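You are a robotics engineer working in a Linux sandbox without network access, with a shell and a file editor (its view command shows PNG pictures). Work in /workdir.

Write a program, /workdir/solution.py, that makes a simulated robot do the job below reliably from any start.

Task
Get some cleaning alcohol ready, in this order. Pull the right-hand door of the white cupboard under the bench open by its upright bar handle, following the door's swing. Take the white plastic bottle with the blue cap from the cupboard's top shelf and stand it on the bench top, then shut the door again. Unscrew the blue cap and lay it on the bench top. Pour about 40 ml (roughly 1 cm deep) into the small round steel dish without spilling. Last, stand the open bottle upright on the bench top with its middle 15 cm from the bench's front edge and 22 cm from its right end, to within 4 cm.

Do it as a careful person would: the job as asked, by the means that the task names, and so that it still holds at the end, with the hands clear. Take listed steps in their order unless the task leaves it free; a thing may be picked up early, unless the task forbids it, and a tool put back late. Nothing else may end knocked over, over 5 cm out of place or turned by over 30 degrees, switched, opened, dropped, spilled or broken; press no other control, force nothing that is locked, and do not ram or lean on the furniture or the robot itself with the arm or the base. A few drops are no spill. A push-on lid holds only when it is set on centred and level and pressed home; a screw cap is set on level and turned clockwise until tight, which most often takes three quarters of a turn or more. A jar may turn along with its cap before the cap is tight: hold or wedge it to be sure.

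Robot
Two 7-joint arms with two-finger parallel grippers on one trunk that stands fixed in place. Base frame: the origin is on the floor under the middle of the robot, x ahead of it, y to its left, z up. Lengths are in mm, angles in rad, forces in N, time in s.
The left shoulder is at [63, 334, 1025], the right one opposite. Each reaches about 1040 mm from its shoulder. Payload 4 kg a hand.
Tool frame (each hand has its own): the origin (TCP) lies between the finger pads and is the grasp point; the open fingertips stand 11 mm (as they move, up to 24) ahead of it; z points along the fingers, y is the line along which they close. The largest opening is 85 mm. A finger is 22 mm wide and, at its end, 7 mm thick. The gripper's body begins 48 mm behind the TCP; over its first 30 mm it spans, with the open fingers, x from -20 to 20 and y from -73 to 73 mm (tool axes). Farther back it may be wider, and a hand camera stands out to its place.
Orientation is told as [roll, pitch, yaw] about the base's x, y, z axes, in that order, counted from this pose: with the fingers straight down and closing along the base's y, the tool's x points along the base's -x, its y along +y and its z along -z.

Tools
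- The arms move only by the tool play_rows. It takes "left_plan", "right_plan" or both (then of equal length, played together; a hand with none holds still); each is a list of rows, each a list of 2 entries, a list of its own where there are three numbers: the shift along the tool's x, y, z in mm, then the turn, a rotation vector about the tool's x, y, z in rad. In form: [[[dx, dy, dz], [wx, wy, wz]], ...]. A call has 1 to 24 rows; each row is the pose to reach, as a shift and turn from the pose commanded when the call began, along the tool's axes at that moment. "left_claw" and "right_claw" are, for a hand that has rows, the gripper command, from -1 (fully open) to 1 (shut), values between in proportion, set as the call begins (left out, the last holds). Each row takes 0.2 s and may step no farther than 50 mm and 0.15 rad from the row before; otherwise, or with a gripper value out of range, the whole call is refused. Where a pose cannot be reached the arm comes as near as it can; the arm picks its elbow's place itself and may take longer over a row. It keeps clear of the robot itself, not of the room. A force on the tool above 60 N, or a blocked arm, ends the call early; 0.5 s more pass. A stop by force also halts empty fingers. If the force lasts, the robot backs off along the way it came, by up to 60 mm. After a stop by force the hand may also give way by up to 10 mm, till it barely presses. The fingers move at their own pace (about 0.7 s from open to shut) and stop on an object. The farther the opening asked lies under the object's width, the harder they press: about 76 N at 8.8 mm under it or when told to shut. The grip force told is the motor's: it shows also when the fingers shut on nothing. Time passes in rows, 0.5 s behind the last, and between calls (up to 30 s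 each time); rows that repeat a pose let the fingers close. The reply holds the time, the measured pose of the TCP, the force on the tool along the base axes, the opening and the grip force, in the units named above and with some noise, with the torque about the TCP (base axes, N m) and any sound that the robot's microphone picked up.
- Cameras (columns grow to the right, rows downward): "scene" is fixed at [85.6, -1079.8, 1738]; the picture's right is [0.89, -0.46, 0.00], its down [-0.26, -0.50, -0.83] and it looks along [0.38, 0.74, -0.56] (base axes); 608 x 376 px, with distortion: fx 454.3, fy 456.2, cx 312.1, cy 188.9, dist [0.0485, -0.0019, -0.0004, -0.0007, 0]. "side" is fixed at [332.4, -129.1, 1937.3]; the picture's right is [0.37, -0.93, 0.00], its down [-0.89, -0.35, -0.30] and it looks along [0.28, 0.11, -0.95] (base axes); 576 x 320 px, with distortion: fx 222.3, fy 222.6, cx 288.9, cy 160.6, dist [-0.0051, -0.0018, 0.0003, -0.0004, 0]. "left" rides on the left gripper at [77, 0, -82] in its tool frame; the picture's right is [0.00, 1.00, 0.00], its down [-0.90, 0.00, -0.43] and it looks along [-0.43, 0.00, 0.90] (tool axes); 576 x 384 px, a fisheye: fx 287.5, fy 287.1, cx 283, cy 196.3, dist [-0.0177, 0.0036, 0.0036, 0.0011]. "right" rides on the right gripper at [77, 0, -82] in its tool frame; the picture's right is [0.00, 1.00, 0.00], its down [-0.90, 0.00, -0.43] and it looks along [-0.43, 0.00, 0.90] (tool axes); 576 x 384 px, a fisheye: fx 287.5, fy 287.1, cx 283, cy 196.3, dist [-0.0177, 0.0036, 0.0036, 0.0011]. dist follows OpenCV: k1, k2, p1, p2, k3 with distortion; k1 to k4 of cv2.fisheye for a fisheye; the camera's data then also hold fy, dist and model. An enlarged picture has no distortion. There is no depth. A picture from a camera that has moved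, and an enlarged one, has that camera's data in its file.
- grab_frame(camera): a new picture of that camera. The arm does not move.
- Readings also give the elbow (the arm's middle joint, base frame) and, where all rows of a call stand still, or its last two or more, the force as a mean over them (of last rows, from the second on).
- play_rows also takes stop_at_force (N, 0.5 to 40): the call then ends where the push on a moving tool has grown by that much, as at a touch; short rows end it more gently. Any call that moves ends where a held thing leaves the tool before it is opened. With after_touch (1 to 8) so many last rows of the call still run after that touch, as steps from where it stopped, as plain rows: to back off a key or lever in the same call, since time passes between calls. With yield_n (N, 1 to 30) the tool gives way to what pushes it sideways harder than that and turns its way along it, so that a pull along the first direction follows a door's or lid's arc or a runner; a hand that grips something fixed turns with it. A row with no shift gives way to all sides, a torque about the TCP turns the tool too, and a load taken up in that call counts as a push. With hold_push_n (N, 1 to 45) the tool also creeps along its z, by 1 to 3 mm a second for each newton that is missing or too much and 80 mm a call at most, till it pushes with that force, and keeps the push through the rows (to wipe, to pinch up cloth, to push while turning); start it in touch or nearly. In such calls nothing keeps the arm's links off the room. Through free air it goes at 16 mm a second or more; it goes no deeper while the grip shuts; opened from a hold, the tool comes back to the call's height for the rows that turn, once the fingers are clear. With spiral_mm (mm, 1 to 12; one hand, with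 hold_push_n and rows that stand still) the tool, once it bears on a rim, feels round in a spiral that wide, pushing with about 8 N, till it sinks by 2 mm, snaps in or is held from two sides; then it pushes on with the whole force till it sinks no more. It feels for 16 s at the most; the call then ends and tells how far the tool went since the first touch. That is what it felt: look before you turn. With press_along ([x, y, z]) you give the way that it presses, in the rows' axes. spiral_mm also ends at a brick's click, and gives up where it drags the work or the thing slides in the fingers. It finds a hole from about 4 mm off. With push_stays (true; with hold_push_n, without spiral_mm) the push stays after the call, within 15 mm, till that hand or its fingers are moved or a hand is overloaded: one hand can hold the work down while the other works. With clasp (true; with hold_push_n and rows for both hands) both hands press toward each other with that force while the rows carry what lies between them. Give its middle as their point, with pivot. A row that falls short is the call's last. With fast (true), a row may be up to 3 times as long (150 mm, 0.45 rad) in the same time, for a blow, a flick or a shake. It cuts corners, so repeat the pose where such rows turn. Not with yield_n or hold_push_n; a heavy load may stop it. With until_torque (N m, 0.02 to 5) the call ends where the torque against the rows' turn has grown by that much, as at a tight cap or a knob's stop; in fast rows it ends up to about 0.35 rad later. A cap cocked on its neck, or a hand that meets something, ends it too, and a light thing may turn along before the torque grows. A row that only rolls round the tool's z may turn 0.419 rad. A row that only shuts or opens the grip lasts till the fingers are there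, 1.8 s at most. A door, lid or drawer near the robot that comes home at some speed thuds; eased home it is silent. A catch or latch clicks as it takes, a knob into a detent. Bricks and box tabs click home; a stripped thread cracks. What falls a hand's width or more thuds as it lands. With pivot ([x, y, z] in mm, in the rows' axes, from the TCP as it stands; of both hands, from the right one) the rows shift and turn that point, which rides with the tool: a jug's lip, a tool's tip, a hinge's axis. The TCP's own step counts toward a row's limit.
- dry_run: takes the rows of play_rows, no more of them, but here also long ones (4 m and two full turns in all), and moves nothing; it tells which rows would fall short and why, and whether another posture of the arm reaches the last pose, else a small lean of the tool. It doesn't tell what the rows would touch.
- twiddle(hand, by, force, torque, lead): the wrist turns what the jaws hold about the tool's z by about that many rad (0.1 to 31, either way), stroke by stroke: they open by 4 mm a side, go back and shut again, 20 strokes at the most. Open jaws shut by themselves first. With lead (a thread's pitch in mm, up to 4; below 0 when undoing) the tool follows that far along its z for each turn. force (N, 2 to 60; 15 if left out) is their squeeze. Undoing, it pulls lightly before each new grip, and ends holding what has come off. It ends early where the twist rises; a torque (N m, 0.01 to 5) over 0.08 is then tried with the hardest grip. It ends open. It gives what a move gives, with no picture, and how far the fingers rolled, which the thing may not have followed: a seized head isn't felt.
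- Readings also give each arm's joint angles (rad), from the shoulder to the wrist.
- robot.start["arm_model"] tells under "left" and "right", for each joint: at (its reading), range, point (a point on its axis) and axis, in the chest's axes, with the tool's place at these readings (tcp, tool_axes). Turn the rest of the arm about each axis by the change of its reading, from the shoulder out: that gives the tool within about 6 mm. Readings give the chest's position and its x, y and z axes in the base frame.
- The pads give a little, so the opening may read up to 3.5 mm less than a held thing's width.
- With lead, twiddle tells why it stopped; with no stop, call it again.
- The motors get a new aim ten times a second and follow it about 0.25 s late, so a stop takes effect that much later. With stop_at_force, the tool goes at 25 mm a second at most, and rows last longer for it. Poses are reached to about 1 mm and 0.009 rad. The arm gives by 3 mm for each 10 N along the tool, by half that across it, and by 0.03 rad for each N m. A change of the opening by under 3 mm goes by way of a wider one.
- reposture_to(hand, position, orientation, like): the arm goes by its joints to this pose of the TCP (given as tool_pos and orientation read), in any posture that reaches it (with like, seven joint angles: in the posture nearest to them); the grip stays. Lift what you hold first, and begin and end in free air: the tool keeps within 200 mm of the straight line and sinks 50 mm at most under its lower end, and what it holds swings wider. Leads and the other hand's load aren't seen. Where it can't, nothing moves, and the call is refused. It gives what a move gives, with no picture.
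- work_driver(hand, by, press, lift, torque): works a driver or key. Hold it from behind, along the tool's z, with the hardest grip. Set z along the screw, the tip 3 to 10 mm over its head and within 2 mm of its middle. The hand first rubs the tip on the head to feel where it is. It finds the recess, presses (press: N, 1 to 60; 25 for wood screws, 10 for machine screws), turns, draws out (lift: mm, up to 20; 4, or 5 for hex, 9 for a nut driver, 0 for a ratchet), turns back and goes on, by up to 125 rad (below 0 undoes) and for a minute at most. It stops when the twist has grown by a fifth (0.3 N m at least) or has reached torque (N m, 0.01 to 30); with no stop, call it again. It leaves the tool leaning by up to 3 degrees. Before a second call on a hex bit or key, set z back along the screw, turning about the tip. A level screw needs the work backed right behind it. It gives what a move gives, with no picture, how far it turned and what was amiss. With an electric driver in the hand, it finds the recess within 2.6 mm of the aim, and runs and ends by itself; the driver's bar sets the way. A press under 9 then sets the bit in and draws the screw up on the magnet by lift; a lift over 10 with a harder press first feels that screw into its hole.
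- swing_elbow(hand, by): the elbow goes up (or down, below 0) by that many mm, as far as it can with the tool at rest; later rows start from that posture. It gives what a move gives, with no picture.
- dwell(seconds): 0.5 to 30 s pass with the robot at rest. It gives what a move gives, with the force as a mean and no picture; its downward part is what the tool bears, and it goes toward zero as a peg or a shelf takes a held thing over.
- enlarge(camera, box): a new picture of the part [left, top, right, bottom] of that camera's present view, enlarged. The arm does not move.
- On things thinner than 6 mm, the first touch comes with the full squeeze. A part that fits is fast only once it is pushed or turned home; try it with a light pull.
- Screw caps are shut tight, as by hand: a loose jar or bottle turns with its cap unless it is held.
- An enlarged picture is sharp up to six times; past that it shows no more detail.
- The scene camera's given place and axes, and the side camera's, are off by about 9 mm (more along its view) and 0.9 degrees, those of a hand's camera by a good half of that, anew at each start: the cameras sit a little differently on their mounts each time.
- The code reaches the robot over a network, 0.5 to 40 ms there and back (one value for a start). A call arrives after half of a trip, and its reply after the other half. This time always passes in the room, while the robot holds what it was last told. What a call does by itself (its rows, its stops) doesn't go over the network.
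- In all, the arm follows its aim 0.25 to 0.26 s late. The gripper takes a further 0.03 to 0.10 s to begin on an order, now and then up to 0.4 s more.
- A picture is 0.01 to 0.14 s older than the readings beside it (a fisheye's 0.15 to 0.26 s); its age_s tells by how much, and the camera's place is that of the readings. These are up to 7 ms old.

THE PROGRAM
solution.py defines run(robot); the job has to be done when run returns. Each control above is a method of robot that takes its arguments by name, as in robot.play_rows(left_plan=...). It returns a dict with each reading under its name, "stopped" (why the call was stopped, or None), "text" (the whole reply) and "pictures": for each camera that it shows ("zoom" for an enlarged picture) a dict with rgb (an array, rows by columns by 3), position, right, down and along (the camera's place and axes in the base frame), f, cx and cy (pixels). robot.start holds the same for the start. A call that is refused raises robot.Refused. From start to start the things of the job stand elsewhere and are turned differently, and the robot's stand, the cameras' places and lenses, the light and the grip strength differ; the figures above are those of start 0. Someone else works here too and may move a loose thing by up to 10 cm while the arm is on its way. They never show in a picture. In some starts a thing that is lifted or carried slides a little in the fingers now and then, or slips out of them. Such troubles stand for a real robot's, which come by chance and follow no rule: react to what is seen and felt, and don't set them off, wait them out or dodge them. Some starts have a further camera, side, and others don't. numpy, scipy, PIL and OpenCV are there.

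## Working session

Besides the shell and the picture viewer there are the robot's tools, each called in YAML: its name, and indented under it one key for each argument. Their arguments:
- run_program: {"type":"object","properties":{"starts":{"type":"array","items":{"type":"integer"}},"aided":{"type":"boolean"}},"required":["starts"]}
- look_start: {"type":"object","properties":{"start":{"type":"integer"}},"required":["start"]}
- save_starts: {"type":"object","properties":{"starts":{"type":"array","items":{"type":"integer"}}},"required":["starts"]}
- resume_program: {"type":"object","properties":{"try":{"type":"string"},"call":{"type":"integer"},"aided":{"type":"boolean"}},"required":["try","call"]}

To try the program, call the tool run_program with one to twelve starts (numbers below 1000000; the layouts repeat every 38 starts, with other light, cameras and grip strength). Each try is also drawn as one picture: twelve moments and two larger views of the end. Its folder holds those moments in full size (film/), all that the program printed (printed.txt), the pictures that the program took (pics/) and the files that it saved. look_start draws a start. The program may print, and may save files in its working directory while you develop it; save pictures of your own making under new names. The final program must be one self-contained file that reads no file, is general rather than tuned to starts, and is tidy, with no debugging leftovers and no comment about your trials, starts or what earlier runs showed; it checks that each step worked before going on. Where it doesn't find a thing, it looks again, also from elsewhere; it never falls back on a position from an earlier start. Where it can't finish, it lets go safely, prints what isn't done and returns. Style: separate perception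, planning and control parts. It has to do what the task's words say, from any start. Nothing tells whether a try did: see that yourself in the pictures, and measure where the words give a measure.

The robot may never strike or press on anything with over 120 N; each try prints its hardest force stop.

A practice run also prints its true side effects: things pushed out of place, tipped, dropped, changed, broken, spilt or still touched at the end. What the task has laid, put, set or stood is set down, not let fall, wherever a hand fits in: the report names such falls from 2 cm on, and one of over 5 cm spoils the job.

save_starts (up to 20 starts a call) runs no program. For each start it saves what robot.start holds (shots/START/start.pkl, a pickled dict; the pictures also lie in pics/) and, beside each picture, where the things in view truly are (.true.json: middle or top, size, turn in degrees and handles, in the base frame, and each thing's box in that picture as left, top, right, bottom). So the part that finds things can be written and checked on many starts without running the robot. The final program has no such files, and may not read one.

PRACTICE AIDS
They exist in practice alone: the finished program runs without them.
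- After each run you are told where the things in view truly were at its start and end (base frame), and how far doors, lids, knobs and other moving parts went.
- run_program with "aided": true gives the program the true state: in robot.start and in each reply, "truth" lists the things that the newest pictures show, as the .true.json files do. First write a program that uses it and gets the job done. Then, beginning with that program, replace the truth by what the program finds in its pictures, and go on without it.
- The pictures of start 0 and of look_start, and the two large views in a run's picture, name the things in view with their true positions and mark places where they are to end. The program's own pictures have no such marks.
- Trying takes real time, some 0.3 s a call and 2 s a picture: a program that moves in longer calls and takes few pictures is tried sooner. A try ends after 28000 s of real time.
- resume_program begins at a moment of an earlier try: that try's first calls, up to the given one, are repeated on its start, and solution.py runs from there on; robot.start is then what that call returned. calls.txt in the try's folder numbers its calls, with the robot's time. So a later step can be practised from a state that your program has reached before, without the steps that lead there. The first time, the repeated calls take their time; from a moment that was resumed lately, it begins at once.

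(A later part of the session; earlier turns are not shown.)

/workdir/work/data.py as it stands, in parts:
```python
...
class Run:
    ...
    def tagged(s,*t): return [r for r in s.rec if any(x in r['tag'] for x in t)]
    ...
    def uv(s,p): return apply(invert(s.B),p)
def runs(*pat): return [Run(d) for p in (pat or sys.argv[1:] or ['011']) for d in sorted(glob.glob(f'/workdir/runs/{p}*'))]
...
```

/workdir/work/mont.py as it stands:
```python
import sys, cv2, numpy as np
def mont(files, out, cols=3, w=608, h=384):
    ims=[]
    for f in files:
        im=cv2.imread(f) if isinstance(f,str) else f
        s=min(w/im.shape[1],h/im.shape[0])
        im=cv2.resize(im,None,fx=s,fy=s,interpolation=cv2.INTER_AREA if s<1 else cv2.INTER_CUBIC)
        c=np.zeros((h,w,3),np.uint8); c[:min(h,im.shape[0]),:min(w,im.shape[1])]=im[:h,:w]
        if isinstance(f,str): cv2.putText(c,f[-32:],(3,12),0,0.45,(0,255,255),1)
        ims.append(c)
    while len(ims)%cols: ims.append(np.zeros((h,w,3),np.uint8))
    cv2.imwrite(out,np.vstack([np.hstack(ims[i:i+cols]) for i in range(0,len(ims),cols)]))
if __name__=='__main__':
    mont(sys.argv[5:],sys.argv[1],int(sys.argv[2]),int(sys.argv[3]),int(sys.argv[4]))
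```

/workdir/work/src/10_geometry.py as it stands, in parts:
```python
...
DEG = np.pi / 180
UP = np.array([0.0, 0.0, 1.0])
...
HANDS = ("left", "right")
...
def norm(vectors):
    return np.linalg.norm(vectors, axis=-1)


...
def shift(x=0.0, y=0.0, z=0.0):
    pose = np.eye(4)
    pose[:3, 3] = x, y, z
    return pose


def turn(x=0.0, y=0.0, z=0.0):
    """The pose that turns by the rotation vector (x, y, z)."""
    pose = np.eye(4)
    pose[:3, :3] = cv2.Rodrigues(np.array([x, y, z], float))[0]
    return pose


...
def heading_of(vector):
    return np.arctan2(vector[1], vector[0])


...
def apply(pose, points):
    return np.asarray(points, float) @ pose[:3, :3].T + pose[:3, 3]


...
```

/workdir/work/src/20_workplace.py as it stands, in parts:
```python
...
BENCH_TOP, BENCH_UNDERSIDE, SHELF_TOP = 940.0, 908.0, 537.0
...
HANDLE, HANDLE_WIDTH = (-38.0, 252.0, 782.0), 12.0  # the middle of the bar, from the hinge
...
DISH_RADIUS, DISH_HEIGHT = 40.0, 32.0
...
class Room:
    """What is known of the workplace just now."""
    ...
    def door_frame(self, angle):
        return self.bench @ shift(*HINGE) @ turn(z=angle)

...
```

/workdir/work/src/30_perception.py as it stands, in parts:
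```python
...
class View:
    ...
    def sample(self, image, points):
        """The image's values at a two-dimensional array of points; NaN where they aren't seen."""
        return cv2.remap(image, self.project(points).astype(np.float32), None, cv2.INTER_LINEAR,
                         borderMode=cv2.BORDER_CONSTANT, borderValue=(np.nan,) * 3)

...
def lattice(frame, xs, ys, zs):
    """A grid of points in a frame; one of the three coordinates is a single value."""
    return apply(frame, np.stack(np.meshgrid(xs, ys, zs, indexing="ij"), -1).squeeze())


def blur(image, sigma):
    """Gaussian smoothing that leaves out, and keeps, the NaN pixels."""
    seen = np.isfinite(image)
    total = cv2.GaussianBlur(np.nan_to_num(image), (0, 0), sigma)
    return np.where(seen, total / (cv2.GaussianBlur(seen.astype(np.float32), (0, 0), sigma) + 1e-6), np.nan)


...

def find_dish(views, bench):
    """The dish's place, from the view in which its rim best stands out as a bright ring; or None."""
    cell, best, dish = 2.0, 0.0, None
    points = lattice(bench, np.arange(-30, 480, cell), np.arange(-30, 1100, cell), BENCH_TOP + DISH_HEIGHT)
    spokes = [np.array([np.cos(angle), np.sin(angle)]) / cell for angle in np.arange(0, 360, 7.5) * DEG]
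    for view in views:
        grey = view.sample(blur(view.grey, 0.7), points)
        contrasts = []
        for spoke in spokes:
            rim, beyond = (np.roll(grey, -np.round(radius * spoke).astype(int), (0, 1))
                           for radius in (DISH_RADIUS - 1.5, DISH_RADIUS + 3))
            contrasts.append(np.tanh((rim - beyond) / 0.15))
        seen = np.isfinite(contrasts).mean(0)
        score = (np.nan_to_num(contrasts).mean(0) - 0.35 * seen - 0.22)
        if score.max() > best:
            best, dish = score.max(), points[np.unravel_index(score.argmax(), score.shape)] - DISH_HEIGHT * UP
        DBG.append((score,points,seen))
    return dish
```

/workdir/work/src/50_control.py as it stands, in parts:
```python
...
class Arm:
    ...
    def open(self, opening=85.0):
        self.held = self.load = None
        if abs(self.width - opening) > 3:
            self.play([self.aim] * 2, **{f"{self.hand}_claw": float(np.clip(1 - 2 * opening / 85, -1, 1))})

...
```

View /workdir/work/m.png

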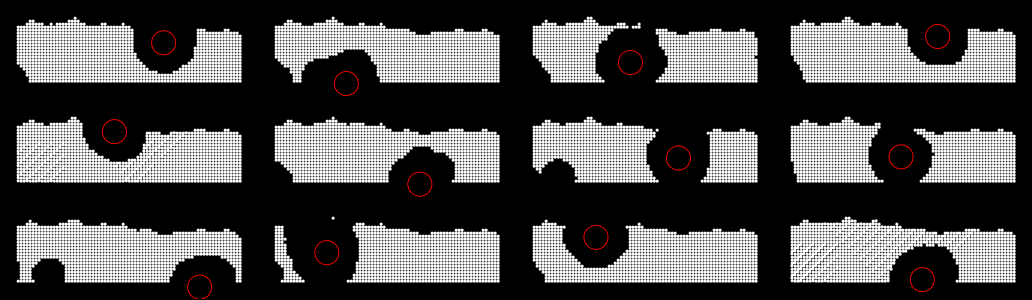

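```bash
cd /workdir && python3 - <<'E'
p='work/src/30_perception.py'; s=open(p).read()
s=s[:s.index('def find_dish')]+'''def find_dish(views, bench, near=None):
    """The dish's place, from the view in which its rim best stands out as a bright ring; or None.

    Close to a given place, a part of the rim is evidence enough.
    """
    cell, dish = 2.0, None
    if near is None:
        best, frame, xs, ys = 0.38, bench, np.arange(-30, 480, cell), np.arange(-30, 1100, cell)
    else:
        best, frame, xs, ys = 0.13, shift(*near[:2]), np.arange(-56, 57, cell), np.arange(-56, 57, cell)
    points = lattice(frame, xs, ys, BENCH_TOP + DISH_HEIGHT)
    inner = np.s_[22:-22, 22:-22]
    spokes = [np.array([np.cos(angle), np.sin(angle)]) / cell for angle in np.arange(0, 360, 7.5) * DEG]
    for view in views:
        grey = view.sample(blur(view.grey, 0.7), points)
        rim, beyond = (np.array([np.roll(grey, np.round(radius * spoke).astype(int), (0, 1))[inner] for spoke in spokes])
                       for radius in (DISH_RADIUS - 1.5, DISH_RADIUS + 3))
        score = np.nan_to_num(np.tanh((rim - beyond) / 0.15) - 0.35).mean(0)
        if score.max() > best:
            best, dish = score.max(), points[inner][np.unravel_index(score.argmax(), score.shape)] - DISH_HEIGHT * UP
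    return dish


'''
open(p,'w').write(s)
E
cat > /tmp/t4.py <<'E'
exec(open('/workdir/work/data.py').read())
ims=[]
for R in runs():
    room=Room(); room.bench=R.B; d=np.array(R.T['steel dish']['centre'][:2]); n=0
    for r in R.tagged('carry_handle'):
        v=R.view(r); a=r['truth']['right bench cupboard door']['now']*DEG; c=apply(room.door_frame(a),HANDLE); F=shift(*c)@turn(z=heading_of(c-v.position))
        g=v.sample(v.grey,lattice(F,0,np.arange(-30,30.1,.8),np.arange(-90,90,1.6))).T[::-1]
        ims.append(cv2.cvtColor(np.clip(128+200*np.nan_to_num(g-np.nanmedian(g),nan=-1),0,255).astype(np.uint8),cv2.COLOR_GRAY2BGR))
    for r in R.rec:
        if r['camera'] in HANDS:
            v=R.view(r); f=find_dish([v],R.B)
            if f is not None and norm(f[:2]-d)>5: print('FALSE',r['file'],R.uv(f),norm(f[:2]-d),R.uv(v.position))
            if 'check_aim' in r['tag']:
                f=find_dish([v],R.B,d+(5,-4))
                if f is None or norm(f[:2]-d)>4: print('MISS',r['file'],f,d)
                for o in((40,0),(0,-50),(-70,20),(30,80)):
                    if find_dish([v],R.B,d+o) is not None: print('LOCALFALSE',r['file'],o)
mont(ims,'/workdir/work/m.png',24,78,115)
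E
python3 /tmp/t4.py
```

```text
LOCALFALSE /workdir/runs/011_start39/pics/293_left.png (-70, 20)
LOCALFALSE /workdir/runs/011_start44/pics/356_left.png (0, -50)
LOCALFALSE /workdir/runs/011_start44/pics/360_left.png (0, -50)
FALSE /workdir/runs/011_start46/pics/170_right.png [160. 824. 940.] 505.5234910466575 [  23.9  676.5 1162. ]
MISS /workdir/runs/011_start46/pics/314_right.png [ 640. -106.  940.] [ 637. -102.]
```

View /workdir/work/m.png

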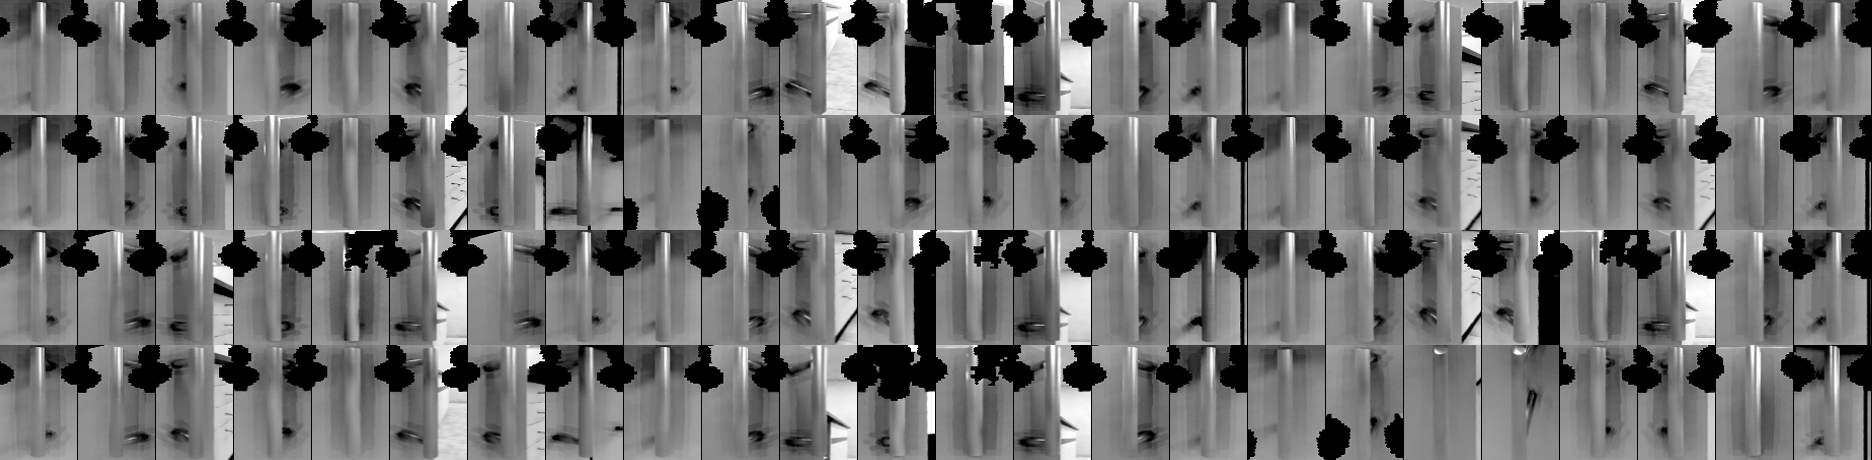

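```bash
cd /workdir && wc -l work/src/*.py work/*.py && cat work/src/10_geometry.py work/src/20_workplace.py
```

```text
   118 work/src/10_geometry.py
    71 work/src/20_workplace.py
   218 work/src/30_perception.py
   252 work/src/40_planning.py
   214 work/src/45_strokes.py
   147 work/src/50_control.py
   357 work/src/60_job.py
    24 work/aided.py
     1 work/am.py
    76 work/base0.py
    35 work/cam.py
    27 work/data.py
    62 work/dev.py
    26 work/e1.py
    34 work/e2.py
    83 work/e3.py
    16 work/e4.py
    62 work/e5.py
    18 work/fake.py
    16 work/layouts.py
    14 work/mont.py
    13 work/pourlog.py
    74 work/sim.py
     9 work/state.py
    32 work/why.py
  1999 total
"""Fetch the cleaning alcohol from the cupboard, uncap it and pour some into the steel dish.

Parts: geometry, the workplace's dimensions, perception, planning, control, and the job's steps.
Lengths are in mm, angles in rad, forces in N. Poses are 4 x 4 matrices in the base frame.
"""
import warnings
from dataclasses import dataclass, replace
from itertools import combinations, product

import cv2
import numpy as np
from scipy import ndimage, optimize
from scipy.spatial.distance import cdist as distance_matrix
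from scipy.spatial.transform import Rotation

# ======================================================================================
# Geometry
# ======================================================================================

DEG = np.pi / 180
UP = np.array([0.0, 0.0, 1.0])
FINGERS_DOWN = np.diag([-1.0, 1.0, -1.0])
HANDS = ("left", "right")


class Failure(Exception):
    """A step that cannot be completed."""


def other(hand):
    return "left" if hand == "right" else "right"


def norm(vectors):
    return np.linalg.norm(vectors, axis=-1)


def unit(vectors):
    return vectors / norm(vectors)[..., None]


def shift(x=0.0, y=0.0, z=0.0):
    pose = np.eye(4)
    pose[:3, 3] = x, y, z
    return pose


def turn(x=0.0, y=0.0, z=0.0):
    """The pose that turns by the rotation vector (x, y, z)."""
    pose = np.eye(4)
    pose[:3, :3] = cv2.Rodrigues(np.array([x, y, z], float))[0]
    return pose


def leaning(heading, angle):
    """The turn that tips an upright thing by `angle` towards `heading`."""
    return turn(-angle * np.sin(heading), angle * np.cos(heading))


def heading_of(vector):
    return np.arctan2(vector[1], vector[0])


def invert(pose):
    return np.linalg.inv(pose)


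def apply(pose, points):
    return np.asarray(points, float) @ pose[:3, :3].T + pose[:3, 3]


def rotation_vector(matrices):
    return Rotation.from_matrix(matrices[..., :3, :3]).as_rotvec()


def gap(first, second):
    """Distance and angle between poses."""
    angle = norm(rotation_vector(first[..., :3, :3].swapaxes(-1, -2) @ second[..., :3, :3]))
    return norm(first[..., :3, 3] - second[..., :3, 3]), angle


def between(first, second, step, angle_step):
    """Evenly spaced poses after `first` up to `second`; both may be stacks of poses."""
    distance, angle = gap(first, second)
    count = max(1, int(np.ceil(max(np.max(distance) / step, np.max(angle) / angle_step))))
    swing = rotation_vector(first[..., :3, :3].swapaxes(-1, -2) @ second[..., :3, :3])
    poses = []
    for share in np.arange(1, count + 1) / count:
        pose = first + share * (second - first)
        pose[..., :3, :3] = first[..., :3, :3] @ Rotation.from_rotvec(share * swing).as_matrix()
        poses.append(pose)
    return poses


def pointing(position, heading, dip, roll=0.0):
    """Tool pose with the fingers along `heading`, `dip` below level, and the camera on top."""
    level = np.array([[0, 0, 1, 0], [0, -1, 0, 0], [1, 0, 0, 0], [0, 0, 0, 1.0]])
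    return shift(*position) @ turn(z=heading) @ turn(y=dip) @ level @ turn(z=roll)


def pose_from_reading(position, orientation):
    pose = shift(*position)
    pose[:3, :3] = Rotation.from_euler("xyz", orientation).as_matrix() @ FINGERS_DOWN
    return pose


def orientation_of(pose):
    with warnings.catch_warnings():
        warnings.simplefilter("ignore")  # level fingers are a harmless gimbal lock
        return Rotation.from_matrix(pose[:3, :3] @ FINGERS_DOWN).as_euler("xyz")


def spaced(start, end, step):
    """Values after `start` up to `end`, at most `step` apart."""
    count = max(1, int(np.ceil(np.max(np.abs(np.subtract(end, start))) / step)))
    return np.linspace(start, end, count + 1)[1:]


# ======================================================================================
# The workplace. The bench frame lies on the floor under the bench top's front right
# corner: x runs to the back of the bench, y along its front edge to the left, z up.
# A thing's place is the middle of its foot.
# ======================================================================================

BENCH_TOP, BENCH_UNDERSIDE, SHELF_TOP = 940.0, 908.0, 537.0
GOAL = (150.0, 220.0, BENCH_TOP)
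HINGE = (60.0, 47.0, 0.0)
DOOR_WIDTH, DOOR_AJAR, DOOR_OPEN = 297.0, 35 * DEG, 95 * DEG
HANDLE, HANDLE_WIDTH = (-38.0, 252.0, 782.0), 12.0  # the middle of the bar, from the hinge
BOTTLE_RADIUS, BOTTLE_HEIGHT, NECK_RADIUS = 26.0, 148.0, 12.0
CAP_RADIUS, CAP_HEIGHT, CAP_SEAT = 15.0, 16.0, 136.0
DISH_RADIUS, DISH_HEIGHT = 40.0, 32.0
SIZES = {"bottle": (BOTTLE_RADIUS, CAP_SEAT + CAP_HEIGHT), "cap": (CAP_RADIUS, CAP_HEIGHT),
         "dish": (DISH_RADIUS, DISH_HEIGHT)}


@dataclass
class Box:
    """An obstacle: two opposite corners in some frame, widened sideways by `radius`."""
    frame: np.ndarray
    low: tuple
    high: tuple
    radius: float = 0.0

    def distance(self, points):
        local = (points - self.frame[:3, 3]) @ self.frame[:3, :3]
        x, y, z = np.maximum(np.maximum(self.low - local, local - self.high), 0).T
        return np.sqrt(np.maximum(np.sqrt(x * x + y * y) - self.radius, 0) ** 2 + z * z).T


class Room:
    """What is known of the workplace just now."""

    def __init__(self):
        self.bench = None
        self.door = 0.0
        self.places = {}  # of the loose things that stand somewhere
        self.bare = None  # points of the bench top with nothing on or near them

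    def door_frame(self, angle):
        return self.bench @ shift(*HINGE) @ turn(z=angle)

    def door_angle(self, handle):
        x, y, _ = apply(invert(self.door_frame(0)), handle)
        return np.arctan2(-x, y) - np.arctan2(-HANDLE[0], HANDLE[1])

    def obstacles(self, door=None):
        if self.bench is None:
            return [("unseen", Box(np.eye(4), (300, -2000, 0), (2000, 2000, 1100))),
                    ("unseen", Box(np.eye(4), (650, -2000, 0), (2000, 2000, 2500)))]
        leaf = self.door_frame(self.door if door is None else door)
        loose = [(name, Box(shift(*place), (0, 0, 0), (0, 0, SIZES[name][1]), SIZES[name][0]))
                 for name, place in self.places.items()]
        return [("top", Box(self.bench, (0, 0, BENCH_UNDERSIDE), (800, 3000, BENCH_TOP))),
                ("tools", Box(self.bench, (280, 0, BENCH_TOP), (800, 3000, 980))),
                ("tools", Box(self.bench, (360, 0, BENCH_TOP), (800, 3000, 1080))),
                ("back", Box(self.bench, (450, 0, BENCH_TOP), (800, 3000, 1300))),
                ("side", Box(self.bench, (40, 0, 0), (800, 54, BENCH_UNDERSIDE))),
                ("fronts", Box(self.bench, (60, 345, 0), (80, 3000, BENCH_UNDERSIDE))),
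                ("fronts", Box(self.bench, (60, 420, 0), (800, 3000, BENCH_UNDERSIDE))),
                ("fronts", Box(self.bench, (15, 384, 0), (60, 3000, 860))),
                ("shelf", Box(self.bench, (78, 0, 0), (800, 700, SHELF_TOP))),
                ("stock", Box(self.bench, (125, 322, SHELF_TOP), (800, 700, 582))),
                ("stock", Box(self.bench, (358, 0, SHELF_TOP), (800, 700, 607))),
                ("wall", Box(self.bench, (-2000, -1500, 0), (800, -1000, 2500))),
                ("door", Box(leaf, (0, 0, 140), (18, DOOR_WIDTH, 906))),
                ("handle", Box(leaf, (-44, 246, 705), (0, 258, 860)))] + loose
```

```bash
cd /workdir && cat work/src/30_perception.py
```

```text
# ======================================================================================
# Perception
# ======================================================================================

class View:
    """A picture with its camera. Pixels that show no part of the room are NaN in `colour`."""

    def __init__(self, picture, mount=np.eye(4), hulls=()):
        stated = shift(*picture["position"])
        stated[:3, :3] = np.array([picture["right"], picture["down"], picture["along"]]).T
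        self.stated, self.pose = stated, stated @ mount
        self.matrix = np.array([[picture["f"], 0, picture["cx"]],
                                [0, picture.get("fy", picture["f"]), picture["cy"]], [0, 0, 1.0]])
        self.distortion = np.array(picture.get("dist", np.zeros(5)), float)
        self.fisheye = picture.get("model") == "fisheye"
        self.rgb = np.asarray(picture["rgb"], np.float32)
        self.colour = np.log(self.rgb + 12)
        self.colour[self.covered(hulls)] = np.nan
        self.grey = self.colour.mean(2)

    @property
    def position(self):
        return self.pose[:3, 3]

    def rays(self, pixels):
        undistort = cv2.fisheye.undistortPoints if self.fisheye else cv2.undistortPoints
        flat = undistort(np.array(pixels, float).reshape(-1, 1, 2), self.matrix, self.distortion)[:, 0]
        return unit(np.c_[flat, np.ones(len(flat))]) @ self.pose[:3, :3].T

    def covered(self, hulls):
        """Mask of the pixels beyond the lens's circle or behind the robot's hull spheres."""
        height, width = self.rgb.shape[:2]
        rows, columns = np.mgrid[2:height:4, 2:width:4]
        rays = self.rays(np.dstack([columns, rows]))
        mask = rays @ self.pose[:3, 2] < np.cos(59 * DEG)
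        for centres, radii in hulls:
            offsets = centres - self.position
            outside = norm(offsets) > radii
            tangents = np.sqrt(norm(offsets[outside]) ** 2 - radii[outside] ** 2)
            mask |= (rays @ offsets[outside].T > tangents).any(1)
        return cv2.resize(mask.reshape(rows.shape).astype(np.uint8), (width, height)) > 0

    def project(self, points):
        x, y, z = np.moveaxis((points - self.position) @ self.pose[:3, :3], -1, 0)
        if self.fisheye:
            radius = np.hypot(x, y) + 1e-9
            angle = np.arctan2(radius, z)
            scale = angle * np.polyval([*self.distortion[::-1], 1], angle ** 2) / radius
            x, y = x * scale, y * scale
        else:
            k1, k2, p1, p2, k3 = self.distortion
            depth = np.maximum(z, 0.45 * np.hypot(x, y) + 1e-9)
            x, y = x / depth, y / depth
            square = x * x + y * y
            scale = np.polyval([k3, k2, k1, 1], square) + 2 * p1 * y + 2 * p2 * x
            x, y = x * scale + p2 * square, y * scale + p1 * square
        return np.stack([x, y], -1) * np.diag(self.matrix)[:2] + self.matrix[:2, 2]

    def sample(self, image, points):
        """The image's values at a two-dimensional array of points; NaN where they aren't seen."""
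        return cv2.remap(image, self.project(points).astype(np.float32), None, cv2.INTER_LINEAR,
                         borderMode=cv2.BORDER_CONSTANT, borderValue=(np.nan,) * 3)

    def meet(self, pixels, height):
        """Where the pixels' rays meet the level plane at that height."""
        rays = self.rays(pixels)
        return self.position + rays * ((height - self.position[2]) / rays[:, 2:])


def lattice(frame, xs, ys, zs):
    """A grid of points in a frame; one of the three coordinates is a single value."""
    return apply(frame, np.stack(np.meshgrid(xs, ys, zs, indexing="ij"), -1).squeeze())


def blur(image, sigma):
    """Gaussian smoothing that leaves out, and keeps, the NaN pixels."""
    seen = np.isfinite(image)
    total = cv2.GaussianBlur(np.nan_to_num(image), (0, 0), sigma)
    return np.where(seen, total / (cv2.GaussianBlur(seen.astype(np.float32), (0, 0), sigma) + 1e-6), np.nan)


def small_motion(values):
    """The pose given by three shifts in mm and three turns in hundredths of a radian."""
    return shift(*values[:3]) @ turn(*np.divide(values[3:6], 100))


def find_bench(views):
    """The bench frame, roughly: the corner that encloses most of what looks like its dark blue top."""
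    cell, depth, length = 15.0, 40, 70
    ticks = np.arange(-2100, 2100, cell)
    evidence = np.zeros((len(ticks), len(ticks)), np.float32)
    for view in views:
        smooth = blur(view.colour, 1.5)
        white = np.nanmean(smooth[view.grey >= np.nanpercentile(view.grey, 75)], axis=0)
        relative = smooth - white
        bluish = np.clip((relative[..., 2] - relative[..., 0] - 0.2) / 0.15, 0, 1)
        bright = np.clip((relative.mean(2) + 0.55) / 0.2, 0, 1)
        vote = (bluish * (1 - bright) - bright).astype(np.float32)
        evidence += np.nan_to_num(view.sample(vote, lattice(np.eye(4), ticks, ticks, BENCH_TOP)))
    best, bench = 0.25 * depth * length, None
    for heading in np.arange(-90, 91, 1.5) * DEG:
        cells = (lattice(turn(z=heading), ticks, ticks, 0)[..., 1::-1] - ticks[0]) / cell
        turned = cv2.remap(evidence, cells.astype(np.float32), None, cv2.INTER_LINEAR)
        inside = cv2.boxFilter(turned, -1, (length, depth), anchor=(0, 0), normalize=False)
        around = cv2.boxFilter(turned, -1, (length + 8, depth + 8), anchor=(8, 8), normalize=False) - inside
        score = inside - 2 * around
        if score.max() > best:
            row, column = np.unravel_index(score.argmax(), score.shape)
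            best, bench = score.max(), turn(z=heading) @ shift(ticks[row], ticks[column])
    return None if bench is None else fit_bench_edges(views, bench, 110)


def fit_bench_edges(views, bench, reach):
    """The bench frame fitted to the top's front and right edges, sought within `reach`; or None."""
    across, along = np.linspace(-reach, reach, 121), np.arange(20, 620, 2.0)
    found = []
    for view, axis in product(views, (0, 1)):
        from_outside = apply(invert(bench), view.position)[axis] < 0
        height = BENCH_UNDERSIDE if from_outside else BENCH_TOP
        strip = lattice(bench, along, across, height) if axis else lattice(bench, across, along, height).swapaxes(0, 1)
        profiles = np.exp(view.sample(view.grey, strip)).reshape(-1, 10, len(across)).mean(1)
        drops = np.nan_to_num(-ndimage.gaussian_filter1d(profiles, 2, order=1))
        for place, profile, drop in zip(along.reshape(-1, 10).mean(1), profiles, drops):
            edge = 15 + drop[15:-15].argmax()
            if profile[edge - 15:edge].mean() > 1.35 * profile[edge:edge + 15].mean():
                found.append((axis, place, across[edge]))
    if not found:
        return None
    axis, place, offset = np.array(found).T
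    design = np.c_[1 - axis, axis, (2 * axis - 1) * place / 100]
    fit = optimize.least_squares(lambda x: design @ x - offset, np.zeros(3), loss="soft_l1", f_scale=0.5)
    agreeing = axis[np.abs(fit.fun) < reach / 8]
    if (agreeing == 0).sum() < 10 or (agreeing == 1).sum() < 4:
        return None
    return bench @ shift(*fit.x[:2]) @ turn(z=fit.x[2] / 100)


def measure_bench(views, bench):
    for reach in (45, 12):
        bench = fit_bench_edges(views, bench, reach)
        if bench is None:
            raise Failure("the bench's edges are not to be seen")
    return bench


def matching_speckles(views, bench):
    """Where pairs of views put the same patch of the bench top's speckle: rows of (view, view, point, point)."""
    cell, half, reach = 1.5, 18, 20
    points = lattice(bench, np.arange(-20, 330, cell), np.arange(-20, 800, cell), BENCH_TOP)
    maps = [view.sample(view.grey, points) for view in views]
    maps = [np.clip(blur(grey, 0.8) - blur(grey, 4), -0.25, 0.25) for grey in maps]
    matches = []
    for (first, second), row, column in product(combinations(range(len(views)), 2), *(
            range(half + reach, size - half - reach, 2 * half) for size in points.shape[:2])):
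        patch, window = (maps[number][row - size:row + size + 1, column - size:column + size + 1]
                         for number, size in ((first, half), (second, half + reach)))
        if np.isfinite(patch).all() and np.isfinite(window[reach:-reach, reach:-reach]).all():
            likeness = cv2.matchTemplate(np.nan_to_num(window), patch, cv2.TM_CCOEFF_NORMED)
            peak = np.maximum(likeness - 0.7 * likeness.max(), 0)
            if likeness.max() > 0.4 and ndimage.label(peak)[1] == 1 and np.count_nonzero(peak) < 30:
                offset = (np.array(ndimage.center_of_mass(peak)) - reach) * cell
                matches.append((first, second, points[row, column], points[row, column] + bench[:3, :2] @ offset))
    return matches


def find_mount(views, bench):
    """How a hand camera sits on its mount: the correction that makes its views of the bench top agree."""
    matches = matching_speckles(views, bench)
    if len(matches) < 30:
        raise Failure("too little of the bench top is to be seen")
    stated = np.array([[views[number].stated for number in match[:2]] for match in matches])
    rays = np.einsum("mvij,mvi->mvj", stated[..., :3, :3], np.array([match[2:] for match in matches]) - stated[..., :3, 3])

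    def misfit(values):
        poses = stated @ small_motion(values)
        turned = np.einsum("mvij,mvj->mvi", poses[..., :3, :3], rays)
        met = poses[..., :2, 3] + turned[..., :2] * (BENCH_TOP - poses[..., 2:3, 3]) / turned[..., 2:]
        return np.r_[(met[:, 0] - met[:, 1]).ravel(), values * (0.1, 0.1, 0.1, 0.5, 0.5, 0.5)]

    return small_motion(optimize.least_squares(misfit, np.zeros(6), loss="soft_l1", f_scale=0.5).x)


def find_bare_spots(views, bench):
    """Points of the bench top's front part with no edge and no thing within a hand's breadth."""
    cell = 2.5
    points = lattice(bench, np.arange(0, 330, cell), np.arange(0, 860, cell), BENCH_TOP)
    plain, seen = np.zeros((2, *points.shape[:2]))
    for view in views:
        colour = view.sample(view.colour, points)
        plain += norm(blur(colour, 2.5) - blur(colour, 10)) < 0.3
        seen += np.isfinite(colour[..., 0])
    clear = ndimage.distance_transform_edt(np.pad(plain > seen / 2, 1))[1:-1, 1:-1] * cell > 55
    return points[::4, ::4][clear[::4, ::4]]


def find_dish(views, bench, near=None):
    """The dish's place, from the view in which its rim best stands out as a bright ring; or None.

    Close to a given place, a part of the rim is evidence enough.
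    """
    cell, dish = 2.0, None
    if near is None:
        best, frame, xs, ys = 0.38, bench, np.arange(-30, 480, cell), np.arange(-30, 1100, cell)
    else:
        best, frame, xs, ys = 0.13, shift(*near[:2]), np.arange(-56, 57, cell), np.arange(-56, 57, cell)
    points = lattice(frame, xs, ys, BENCH_TOP + DISH_HEIGHT)
    inner = np.s_[22:-22, 22:-22]
    spokes = [np.array([np.cos(angle), np.sin(angle)]) / cell for angle in np.arange(0, 360, 7.5) * DEG]
    for view in views:
        grey = view.sample(blur(view.grey, 0.7), points)
        rim, beyond = (np.array([np.roll(grey, np.round(radius * spoke).astype(int), (0, 1))[inner] for spoke in spokes])
                       for radius in (DISH_RADIUS - 1.5, DISH_RADIUS + 3))
        score = np.nan_to_num(np.tanh((rim - beyond) / 0.15) - 0.35).mean(0)
        if score.max() > best:
            best, dish = score.max(), points[inner][np.unravel_index(score.argmax(), score.shape)] - DISH_HEIGHT * UP
    return dish
```

```bash
cd /workdir && cat work/src/60_job.py
```

```text
# ======================================================================================
# The job
# ======================================================================================

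DOSE = 40.0  # ml
NEWTONS_PER_ML = 0.79 * 9.81e-3
ML_PER_RADIAN = 450.0  # what more runs out of the bottle as it is tipped further


class Job:
    """The steps of the job. Each one takes things up as it finds them, so it can be tried again."""

    def __init__(self, robot):
        self.link = Link(robot)
        self.arms = {hand: Arm(self.link, hand) for hand in HANDS}
        self.eyes = Eyes(self.link, self.arms)
        self.room = Room()
        self.planner = Planner(self.arms, self.room)
        self.capped = True
        self.poured = 0.0

    def steps(self):
        return [("find the bench and the dish", self.survey),
                ("open the cupboard door", lambda: self.swing_door(DOOR_OPEN)),
                ("stand the bottle on the bench", self.fetch_bottle),
                ("shut the cupboard door", lambda: self.swing_door(0.0)),
                ("unscrew the cap", self.unscrew_cap),
                ("lay the cap on the bench", self.lay_cap),
                ("pour the alcohol", self.pour),
                ("stand the open bottle in its place", self.place_bottle)]

    # ---- moving about

    def holder(self, name):
        return next((arm for arm in self.arms.values() if arm.held == name), None)

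    def free_hands(self):
        return [hand for hand, arm in self.arms.items() if not arm.held]

    def begin(self, ranked, purpose):
        """Bring a hand to the start of the best stroke that it can get to."""
        for stroke in ranked[:8]:
            arm = self.arms[stroke.hand]
            route = self.planner.route(stroke.hand, stroke.start, Stop(arm.aim, arm.width, arm.load))
            if route:
                arm.travel(route)
                return stroke, arm
        raise Failure(f"no clear way to {purpose}")

    def park(self):
        for hand in self.free_hands():
            strokes = parking_strokes(hand)
            if gap(self.arms[hand].aim, strokes[0].poses[0])[0] > 20:
                self.begin(self.planner.rank(strokes), "draw the hand clear")[1].open()

    def seek(self, name, find, around):
        """Look for a thing on the bench from one side after another, and note its place."""
        for bearing in heading_of(self.room.bench[:3, 0]) + degrees(0, 50, -50):
            strokes = viewing_strokes(self.free_hands(), around, bearing)
            _, arm = self.begin(self.planner.rank(strokes, tries=12), f"look for the {name}")
            place = find(self.eyes.look(arm.hand))
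            if place is not None:
                self.room.places[name] = place
                return self.park()
        raise Failure(f"the {name} is not to be seen")

    # ---- the bench

    def survey(self):
        """Find the bench from afar; then, from close by, true the hand cameras and measure it."""
        self.room.bench, overviews = None, []
        for heading in degrees(0, 40, -40):
            for hand in HANDS:
                self.begin(self.planner.rank(lookout_strokes(hand, heading)), "look for the bench")
            overviews += self.eyes.look(*self.eyes.mounts)
            self.room.bench = find_bench(overviews)
            if self.room.bench is not None:
                break
        else:
            raise Failure("the bench is not to be seen")
        rough, close_ups = self.room.bench, []
        for hand in HANDS:
            views = []
            for along, bearing, roll in ((480, -35, 0), (380, -25, 80), (220, 25, -80), (150, 35, 0)):
                strokes = viewing_strokes([hand], apply(rough, (110, along, BENCH_TOP)),
                                          heading_of(rough[:3, 0]) + bearing * DEG, roll * DEG)
                self.begin(self.planner.rank(strokes, tries=12), "look at the bench")
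                views += self.eyes.look(hand)
            self.eyes.mounts[hand] = find_mount(views, rough)
            close_ups += views
            self.park()
        self.room.bench = measure_bench(close_ups, rough)
        self.room.bare = find_bare_spots(close_ups, self.room.bench)
        dish = find_dish(close_ups, self.room.bench)
        if dish is None:
            self.seek_dish()
        else:
            self.room.places["dish"] = dish

    def seek_dish(self):
        around = self.room.places.get("dish", apply(self.room.bench, (140, 600, BENCH_TOP)))
        self.seek("dish", lambda views: find_dish(views, self.room.bench), around)

    # ---- the door

    def swing_door(self, angle):
        """Take the door to that angle by its handle, with a new grasp on the way."""
        if min(self.room.door, angle) + 10 * DEG < DOOR_AJAR < max(self.room.door, angle) - 10 * DEG:
            self.carry_handle(DOOR_AJAR)
        self.carry_handle(angle)

    def carry_handle(self, angle):
        self.park()
        stroke, arm = self.begin(self.planner.rank(door_strokes(self.room, angle), tries=24), "reach the handle")
        _, grasp, *arc, clear = stroke.poses
        arm.open(45)
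        offset = find_handle(self.eyes.look(arm.hand)[0], self.room.door_frame(self.room.door))
        if offset is None:
            raise Failure("the handle is not to be seen")
        if arm.move(shift(*offset) @ grasp, step=5, stop_at_force=10):
            raise Failure("the hand met something on its way to the handle")
        arm.seize("handle", HANDLE_WIDTH)
        arm.ease()
        misfit = shift(*arm.aim[:3, 3] - grasp[:3, 3])
        try:
            arm.move(*[misfit @ pose for pose in arc[:-1]], step=8)
            arm.move(misfit @ arc[-1], step=3)
        finally:
            self.room.door = self.room.door_angle(apply(invert(misfit) @ arm.pose, (0, 0, 4)))
        arm.open(35)
        arm.move(misfit @ clear, step=15)
        offset = find_handle(self.eyes.look(arm.hand)[0], self.room.door_frame(angle))
        if offset is not None and norm(offset) > 12:
            raise Failure("the door has not stayed where it was put")

    # ---- the bottle

    def see_bottle(self, hand, level):
        return find_standing_bottle(self.eyes.look(hand)[0], self.room.bench, level, self.capped)

    def seek_bottle(self):
        """Find the standing bottle: on the bench if it has got there, else on the shelf."""
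        self.park()
        last = self.room.places.get("bottle")
        if last is not None and last[2] > BENCH_UNDERSIDE:
            return self.seek("bottle", lambda views: find_standing_bottle(views[0], self.room.bench, BENCH_TOP, self.capped), last)
        stroke, arm = self.begin(self.planner.rank(peering_strokes(self.planner)), "look into the cupboard")
        for pose in stroke.poses:
            arm.move(pose)
            foot = self.see_bottle(arm.hand, SHELF_TOP)
            if foot is not None:
                self.room.places["bottle"] = foot
                return None
        raise Failure("the bottle is not to be seen on the shelf")

    def take_bottle(self, sequel):
        """Pick the bottle up in a way that lets `sequel` follow, looking again at each stage."""
        for _ in range(4):
            planned = self.room.places["bottle"]
            ranked = self.planner.with_sequel(taking_strokes(self.planner), sequel)
            if not ranked or ranked[0].margin < 0.3:
                self.park()
                ranked = self.planner.with_sequel(taking_strokes(self.planner), sequel)
            stroke, arm = self.begin(ranked, "take the bottle")
            arm.open()
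            _, grasp, raised = stroke.stops
            for short in (35, 0):
                foot = self.see_bottle(arm.hand, planned[2])
                if foot is None or norm(foot - planned) > 12:
                    break
                self.room.places["bottle"] = foot
                arm.move(shift(*foot - planned) @ grasp.pose @ shift(z=-short), step=12)
            else:
                arm.seize("bottle", 2 * BOTTLE_RADIUS)
                arm.load = raised.load
                del self.room.places["bottle"]
                self.watch_load(arm)
                arm.move(shift(z=15) @ arm.aim, step=5)
                return arm
            arm.move(stroke.poses[0])
            if foot is None:
                self.seek_bottle()
            else:
                self.room.places["bottle"] = foot
        raise Failure("the bottle is never where it was seen")

    def watch_load(self, arm):
        """See how the bottle lies in the fingers now."""
        view, = self.eyes.look(arm.hand)
        arm.check_hold()
        arm.load = invert(arm.pose) @ find_held_bottle(view, arm.pose, arm.load, self.capped)
        return view

    def bottle_ready_for(self, sequel):
        """The arm that holds the bottle and its best stroke of `sequel`; takes a new grasp if need be."""
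        arm = self.holder("bottle")
        if arm and not sequel(self.planner, arm.hand):
            self.set_bottle_aside()
            self.park()
        arm = self.holder("bottle") or self.take_bottle(sequel)
        self.watch_load(arm)
        ranked = sequel(self.planner, arm.hand)
        if not ranked:
            raise Failure("no clear way on with the bottle")
        return arm, ranked[0]

    def stand_bottle(self, arm, stroke):
        """Finish a standing stroke from above its spot, and see that the bottle stands."""
        self.watch_load(arm)
        spot, heading = stroke.details
        arm.move(holding(arm, spot + 25 * UP, heading).pose, step=10)
        arm.lower_onto(holding(arm, spot, heading).pose)
        self.room.places["bottle"] = spot
        arm.open()
        arm.move(arm.aim @ shift(z=-75), step=12)
        foot = self.see_bottle(arm.hand, BENCH_TOP)
        if foot is None:
            self.seek_bottle()
        else:
            self.room.places["bottle"] = foot

    def set_bottle_aside(self):
        """Stand the held bottle where either hand can take it again."""
        arm = self.holder("bottle")
        spots = [spot for hand in HANDS for spot in working_spots(self.planner, hand)]
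        strokes = standing_strokes(self.planner, arm.hand, spots)
        ranked = going_on(self.planner, strokes) if arm.aim[2, 3] > BENCH_TOP else []
        if ranked:
            stroke = ranked[0]
            arm.move(*stroke.poses[:2], step=15)
        else:
            stroke, _ = self.begin(self.planner.rank(strokes, tries=12) if self.capped else [], "set the bottle down")
        self.stand_bottle(arm, stroke)

    def fetch_bottle(self):
        if not self.holder("bottle"):
            self.seek_bottle()
            if self.room.places["bottle"][2] > BENCH_UNDERSIDE:
                return
            arm, stroke = self.bottle_ready_for(leaving_strokes)
            arm.move(*stroke.poses, step=15)
        self.set_bottle_aside()

    def place_bottle(self):
        arm, stroke = self.bottle_ready_for(placing_strokes)
        arm.move(*stroke.poses[:2], step=15, angle_step=0.05)
        self.stand_bottle(arm, stroke)
        self.park()
        if norm(self.room.places["bottle"] - apply(self.room.bench, GOAL)) > 32:
            raise Failure("the bottle stands too far from its place")

    # ---- the cap

    def unscrew_cap(self):
        if not self.capped:
            return
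        self.park()
        holder, offer = self.bottle_ready_for(offering_strokes)
        holder.move(*offer.poses, step=15, angle_step=0.05)
        self.watch_load(holder)
        planned = holder.aim @ holder.load
        stroke, arm = self.begin(uncapping_strokes(self.planner, holder.hand), "reach the cap")
        arm.open(55)
        self.watch_load(holder)
        arm.move(*holder.pose @ holder.load @ invert(planned) @ stroke.poses[:2], step=8)
        arm.seize("cap", 2 * CAP_RADIUS)
        arm.ease()
        arm.held = None
        for _ in range(3):
            told = self.link.call("twiddle", hand=arm.hand, by=-12, force=40, lead=-3)["text"]
            arm.aim = arm.pose
            if "come off" in told:
                break
        else:
            raise Failure("the cap does not come off")
        arm.held, self.capped = "cap", False
        arm.move(arm.aim @ shift(z=-45), step=5)

    def lay_cap(self):
        arm = self.holder("cap")
        stroke, _ = self.begin(laying_strokes(self.planner, arm.hand), "lay the cap down")
        above, down = stroke.poses
        arm.move(shift(z=25) @ down, step=10)
        arm.lower_onto(down)
        self.room.places["cap"] = np.r_[apply(arm.aim, (0, 0, CAP_GRASP))[:2], BENCH_TOP]
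        arm.open(55)
        arm.move(above, step=12)
        place = find_cap(self.eyes.look(arm.hand)[0], self.room.bench)
        if place is None:
            raise Failure("the cap is not to be seen on the bench")
        self.room.places["cap"] = place

    # ---- pouring

    def pour(self):
        self.park()
        arm, stroke = self.bottle_ready_for(pouring_strokes)

        def tip(*tilts, angle_step=0.05):
            arm.move(*[tipped(arm, self.room.places["dish"], *stroke.details, tilt).pose for tilt in tilts],
                     step=15, angle_step=angle_step)

        def check_aim():
            dish = find_dish([self.watch_load(arm)], self.room.bench)
            if dish is None or norm(dish - self.room.places["dish"]) > 15:
                raise Failure("the dish is not under the bottle")
            self.room.places["dish"] = dish

        arm.move(*stroke.poses[:2], step=15, angle_step=0.05)
        tilt = TILT_DRY
        tip(*spaced(0, tilt, 10 * DEG))
        try:
            check_aim()
            tare = arm.mean_force(90)[2] - self.poured * NEWTONS_PER_ML
            step = 15 * DEG
            while self.poured < DOSE - 3:
                if tilt + step > TILT_MOST:
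                    raise Failure("no more runs out of the bottle")
                check_aim()
                tilt += step
                tip(tilt, angle_step=0.015)
                self.poured = (arm.mean_force(8)[2] - tare) / NEWTONS_PER_ML
                if self.poured > DOSE - 22:
                    self.poured = (arm.mean_force(45)[2] - tare) / NEWTONS_PER_ML
                step = min(1.5 * DEG, (DOSE - self.poured) / ML_PER_RADIAN)
        finally:
            if arm.held:
                tip(*spaced(tilt, 0, 10 * DEG))

    # ---- trouble

    def recover(self):
        """After a failed try: let go of the handle and draw the empty hands back."""
        for hand, arm in self.arms.items():
            if arm.held in (None, "handle") and self.planner.clearance(hand, arm.joints[None], Stop(arm.aim, arm.width)) < 25:
                arm.open(min(arm.width + 30, 85))
                for distance in (75, 40):
                    back = Stop(arm.aim @ shift(z=-distance), arm.width, ignore=("handle", "bottle", "cap", "top", "other hand"))
                    if self.planner.onward([Stroke(hand, [back])]):
                        arm.move(back.pose, step=10)
                        break

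    def persist(self, step, tries=4):
        for left in range(tries - 1, -1, -1):
            try:
                return step()
            except Failure as failure:
                if not left:
                    raise
                print(f"Trying again: {failure}.")
                self.recover()


def run(robot):
    job = Job(robot)
    for name, step in job.steps():
        job.persist(step)
```

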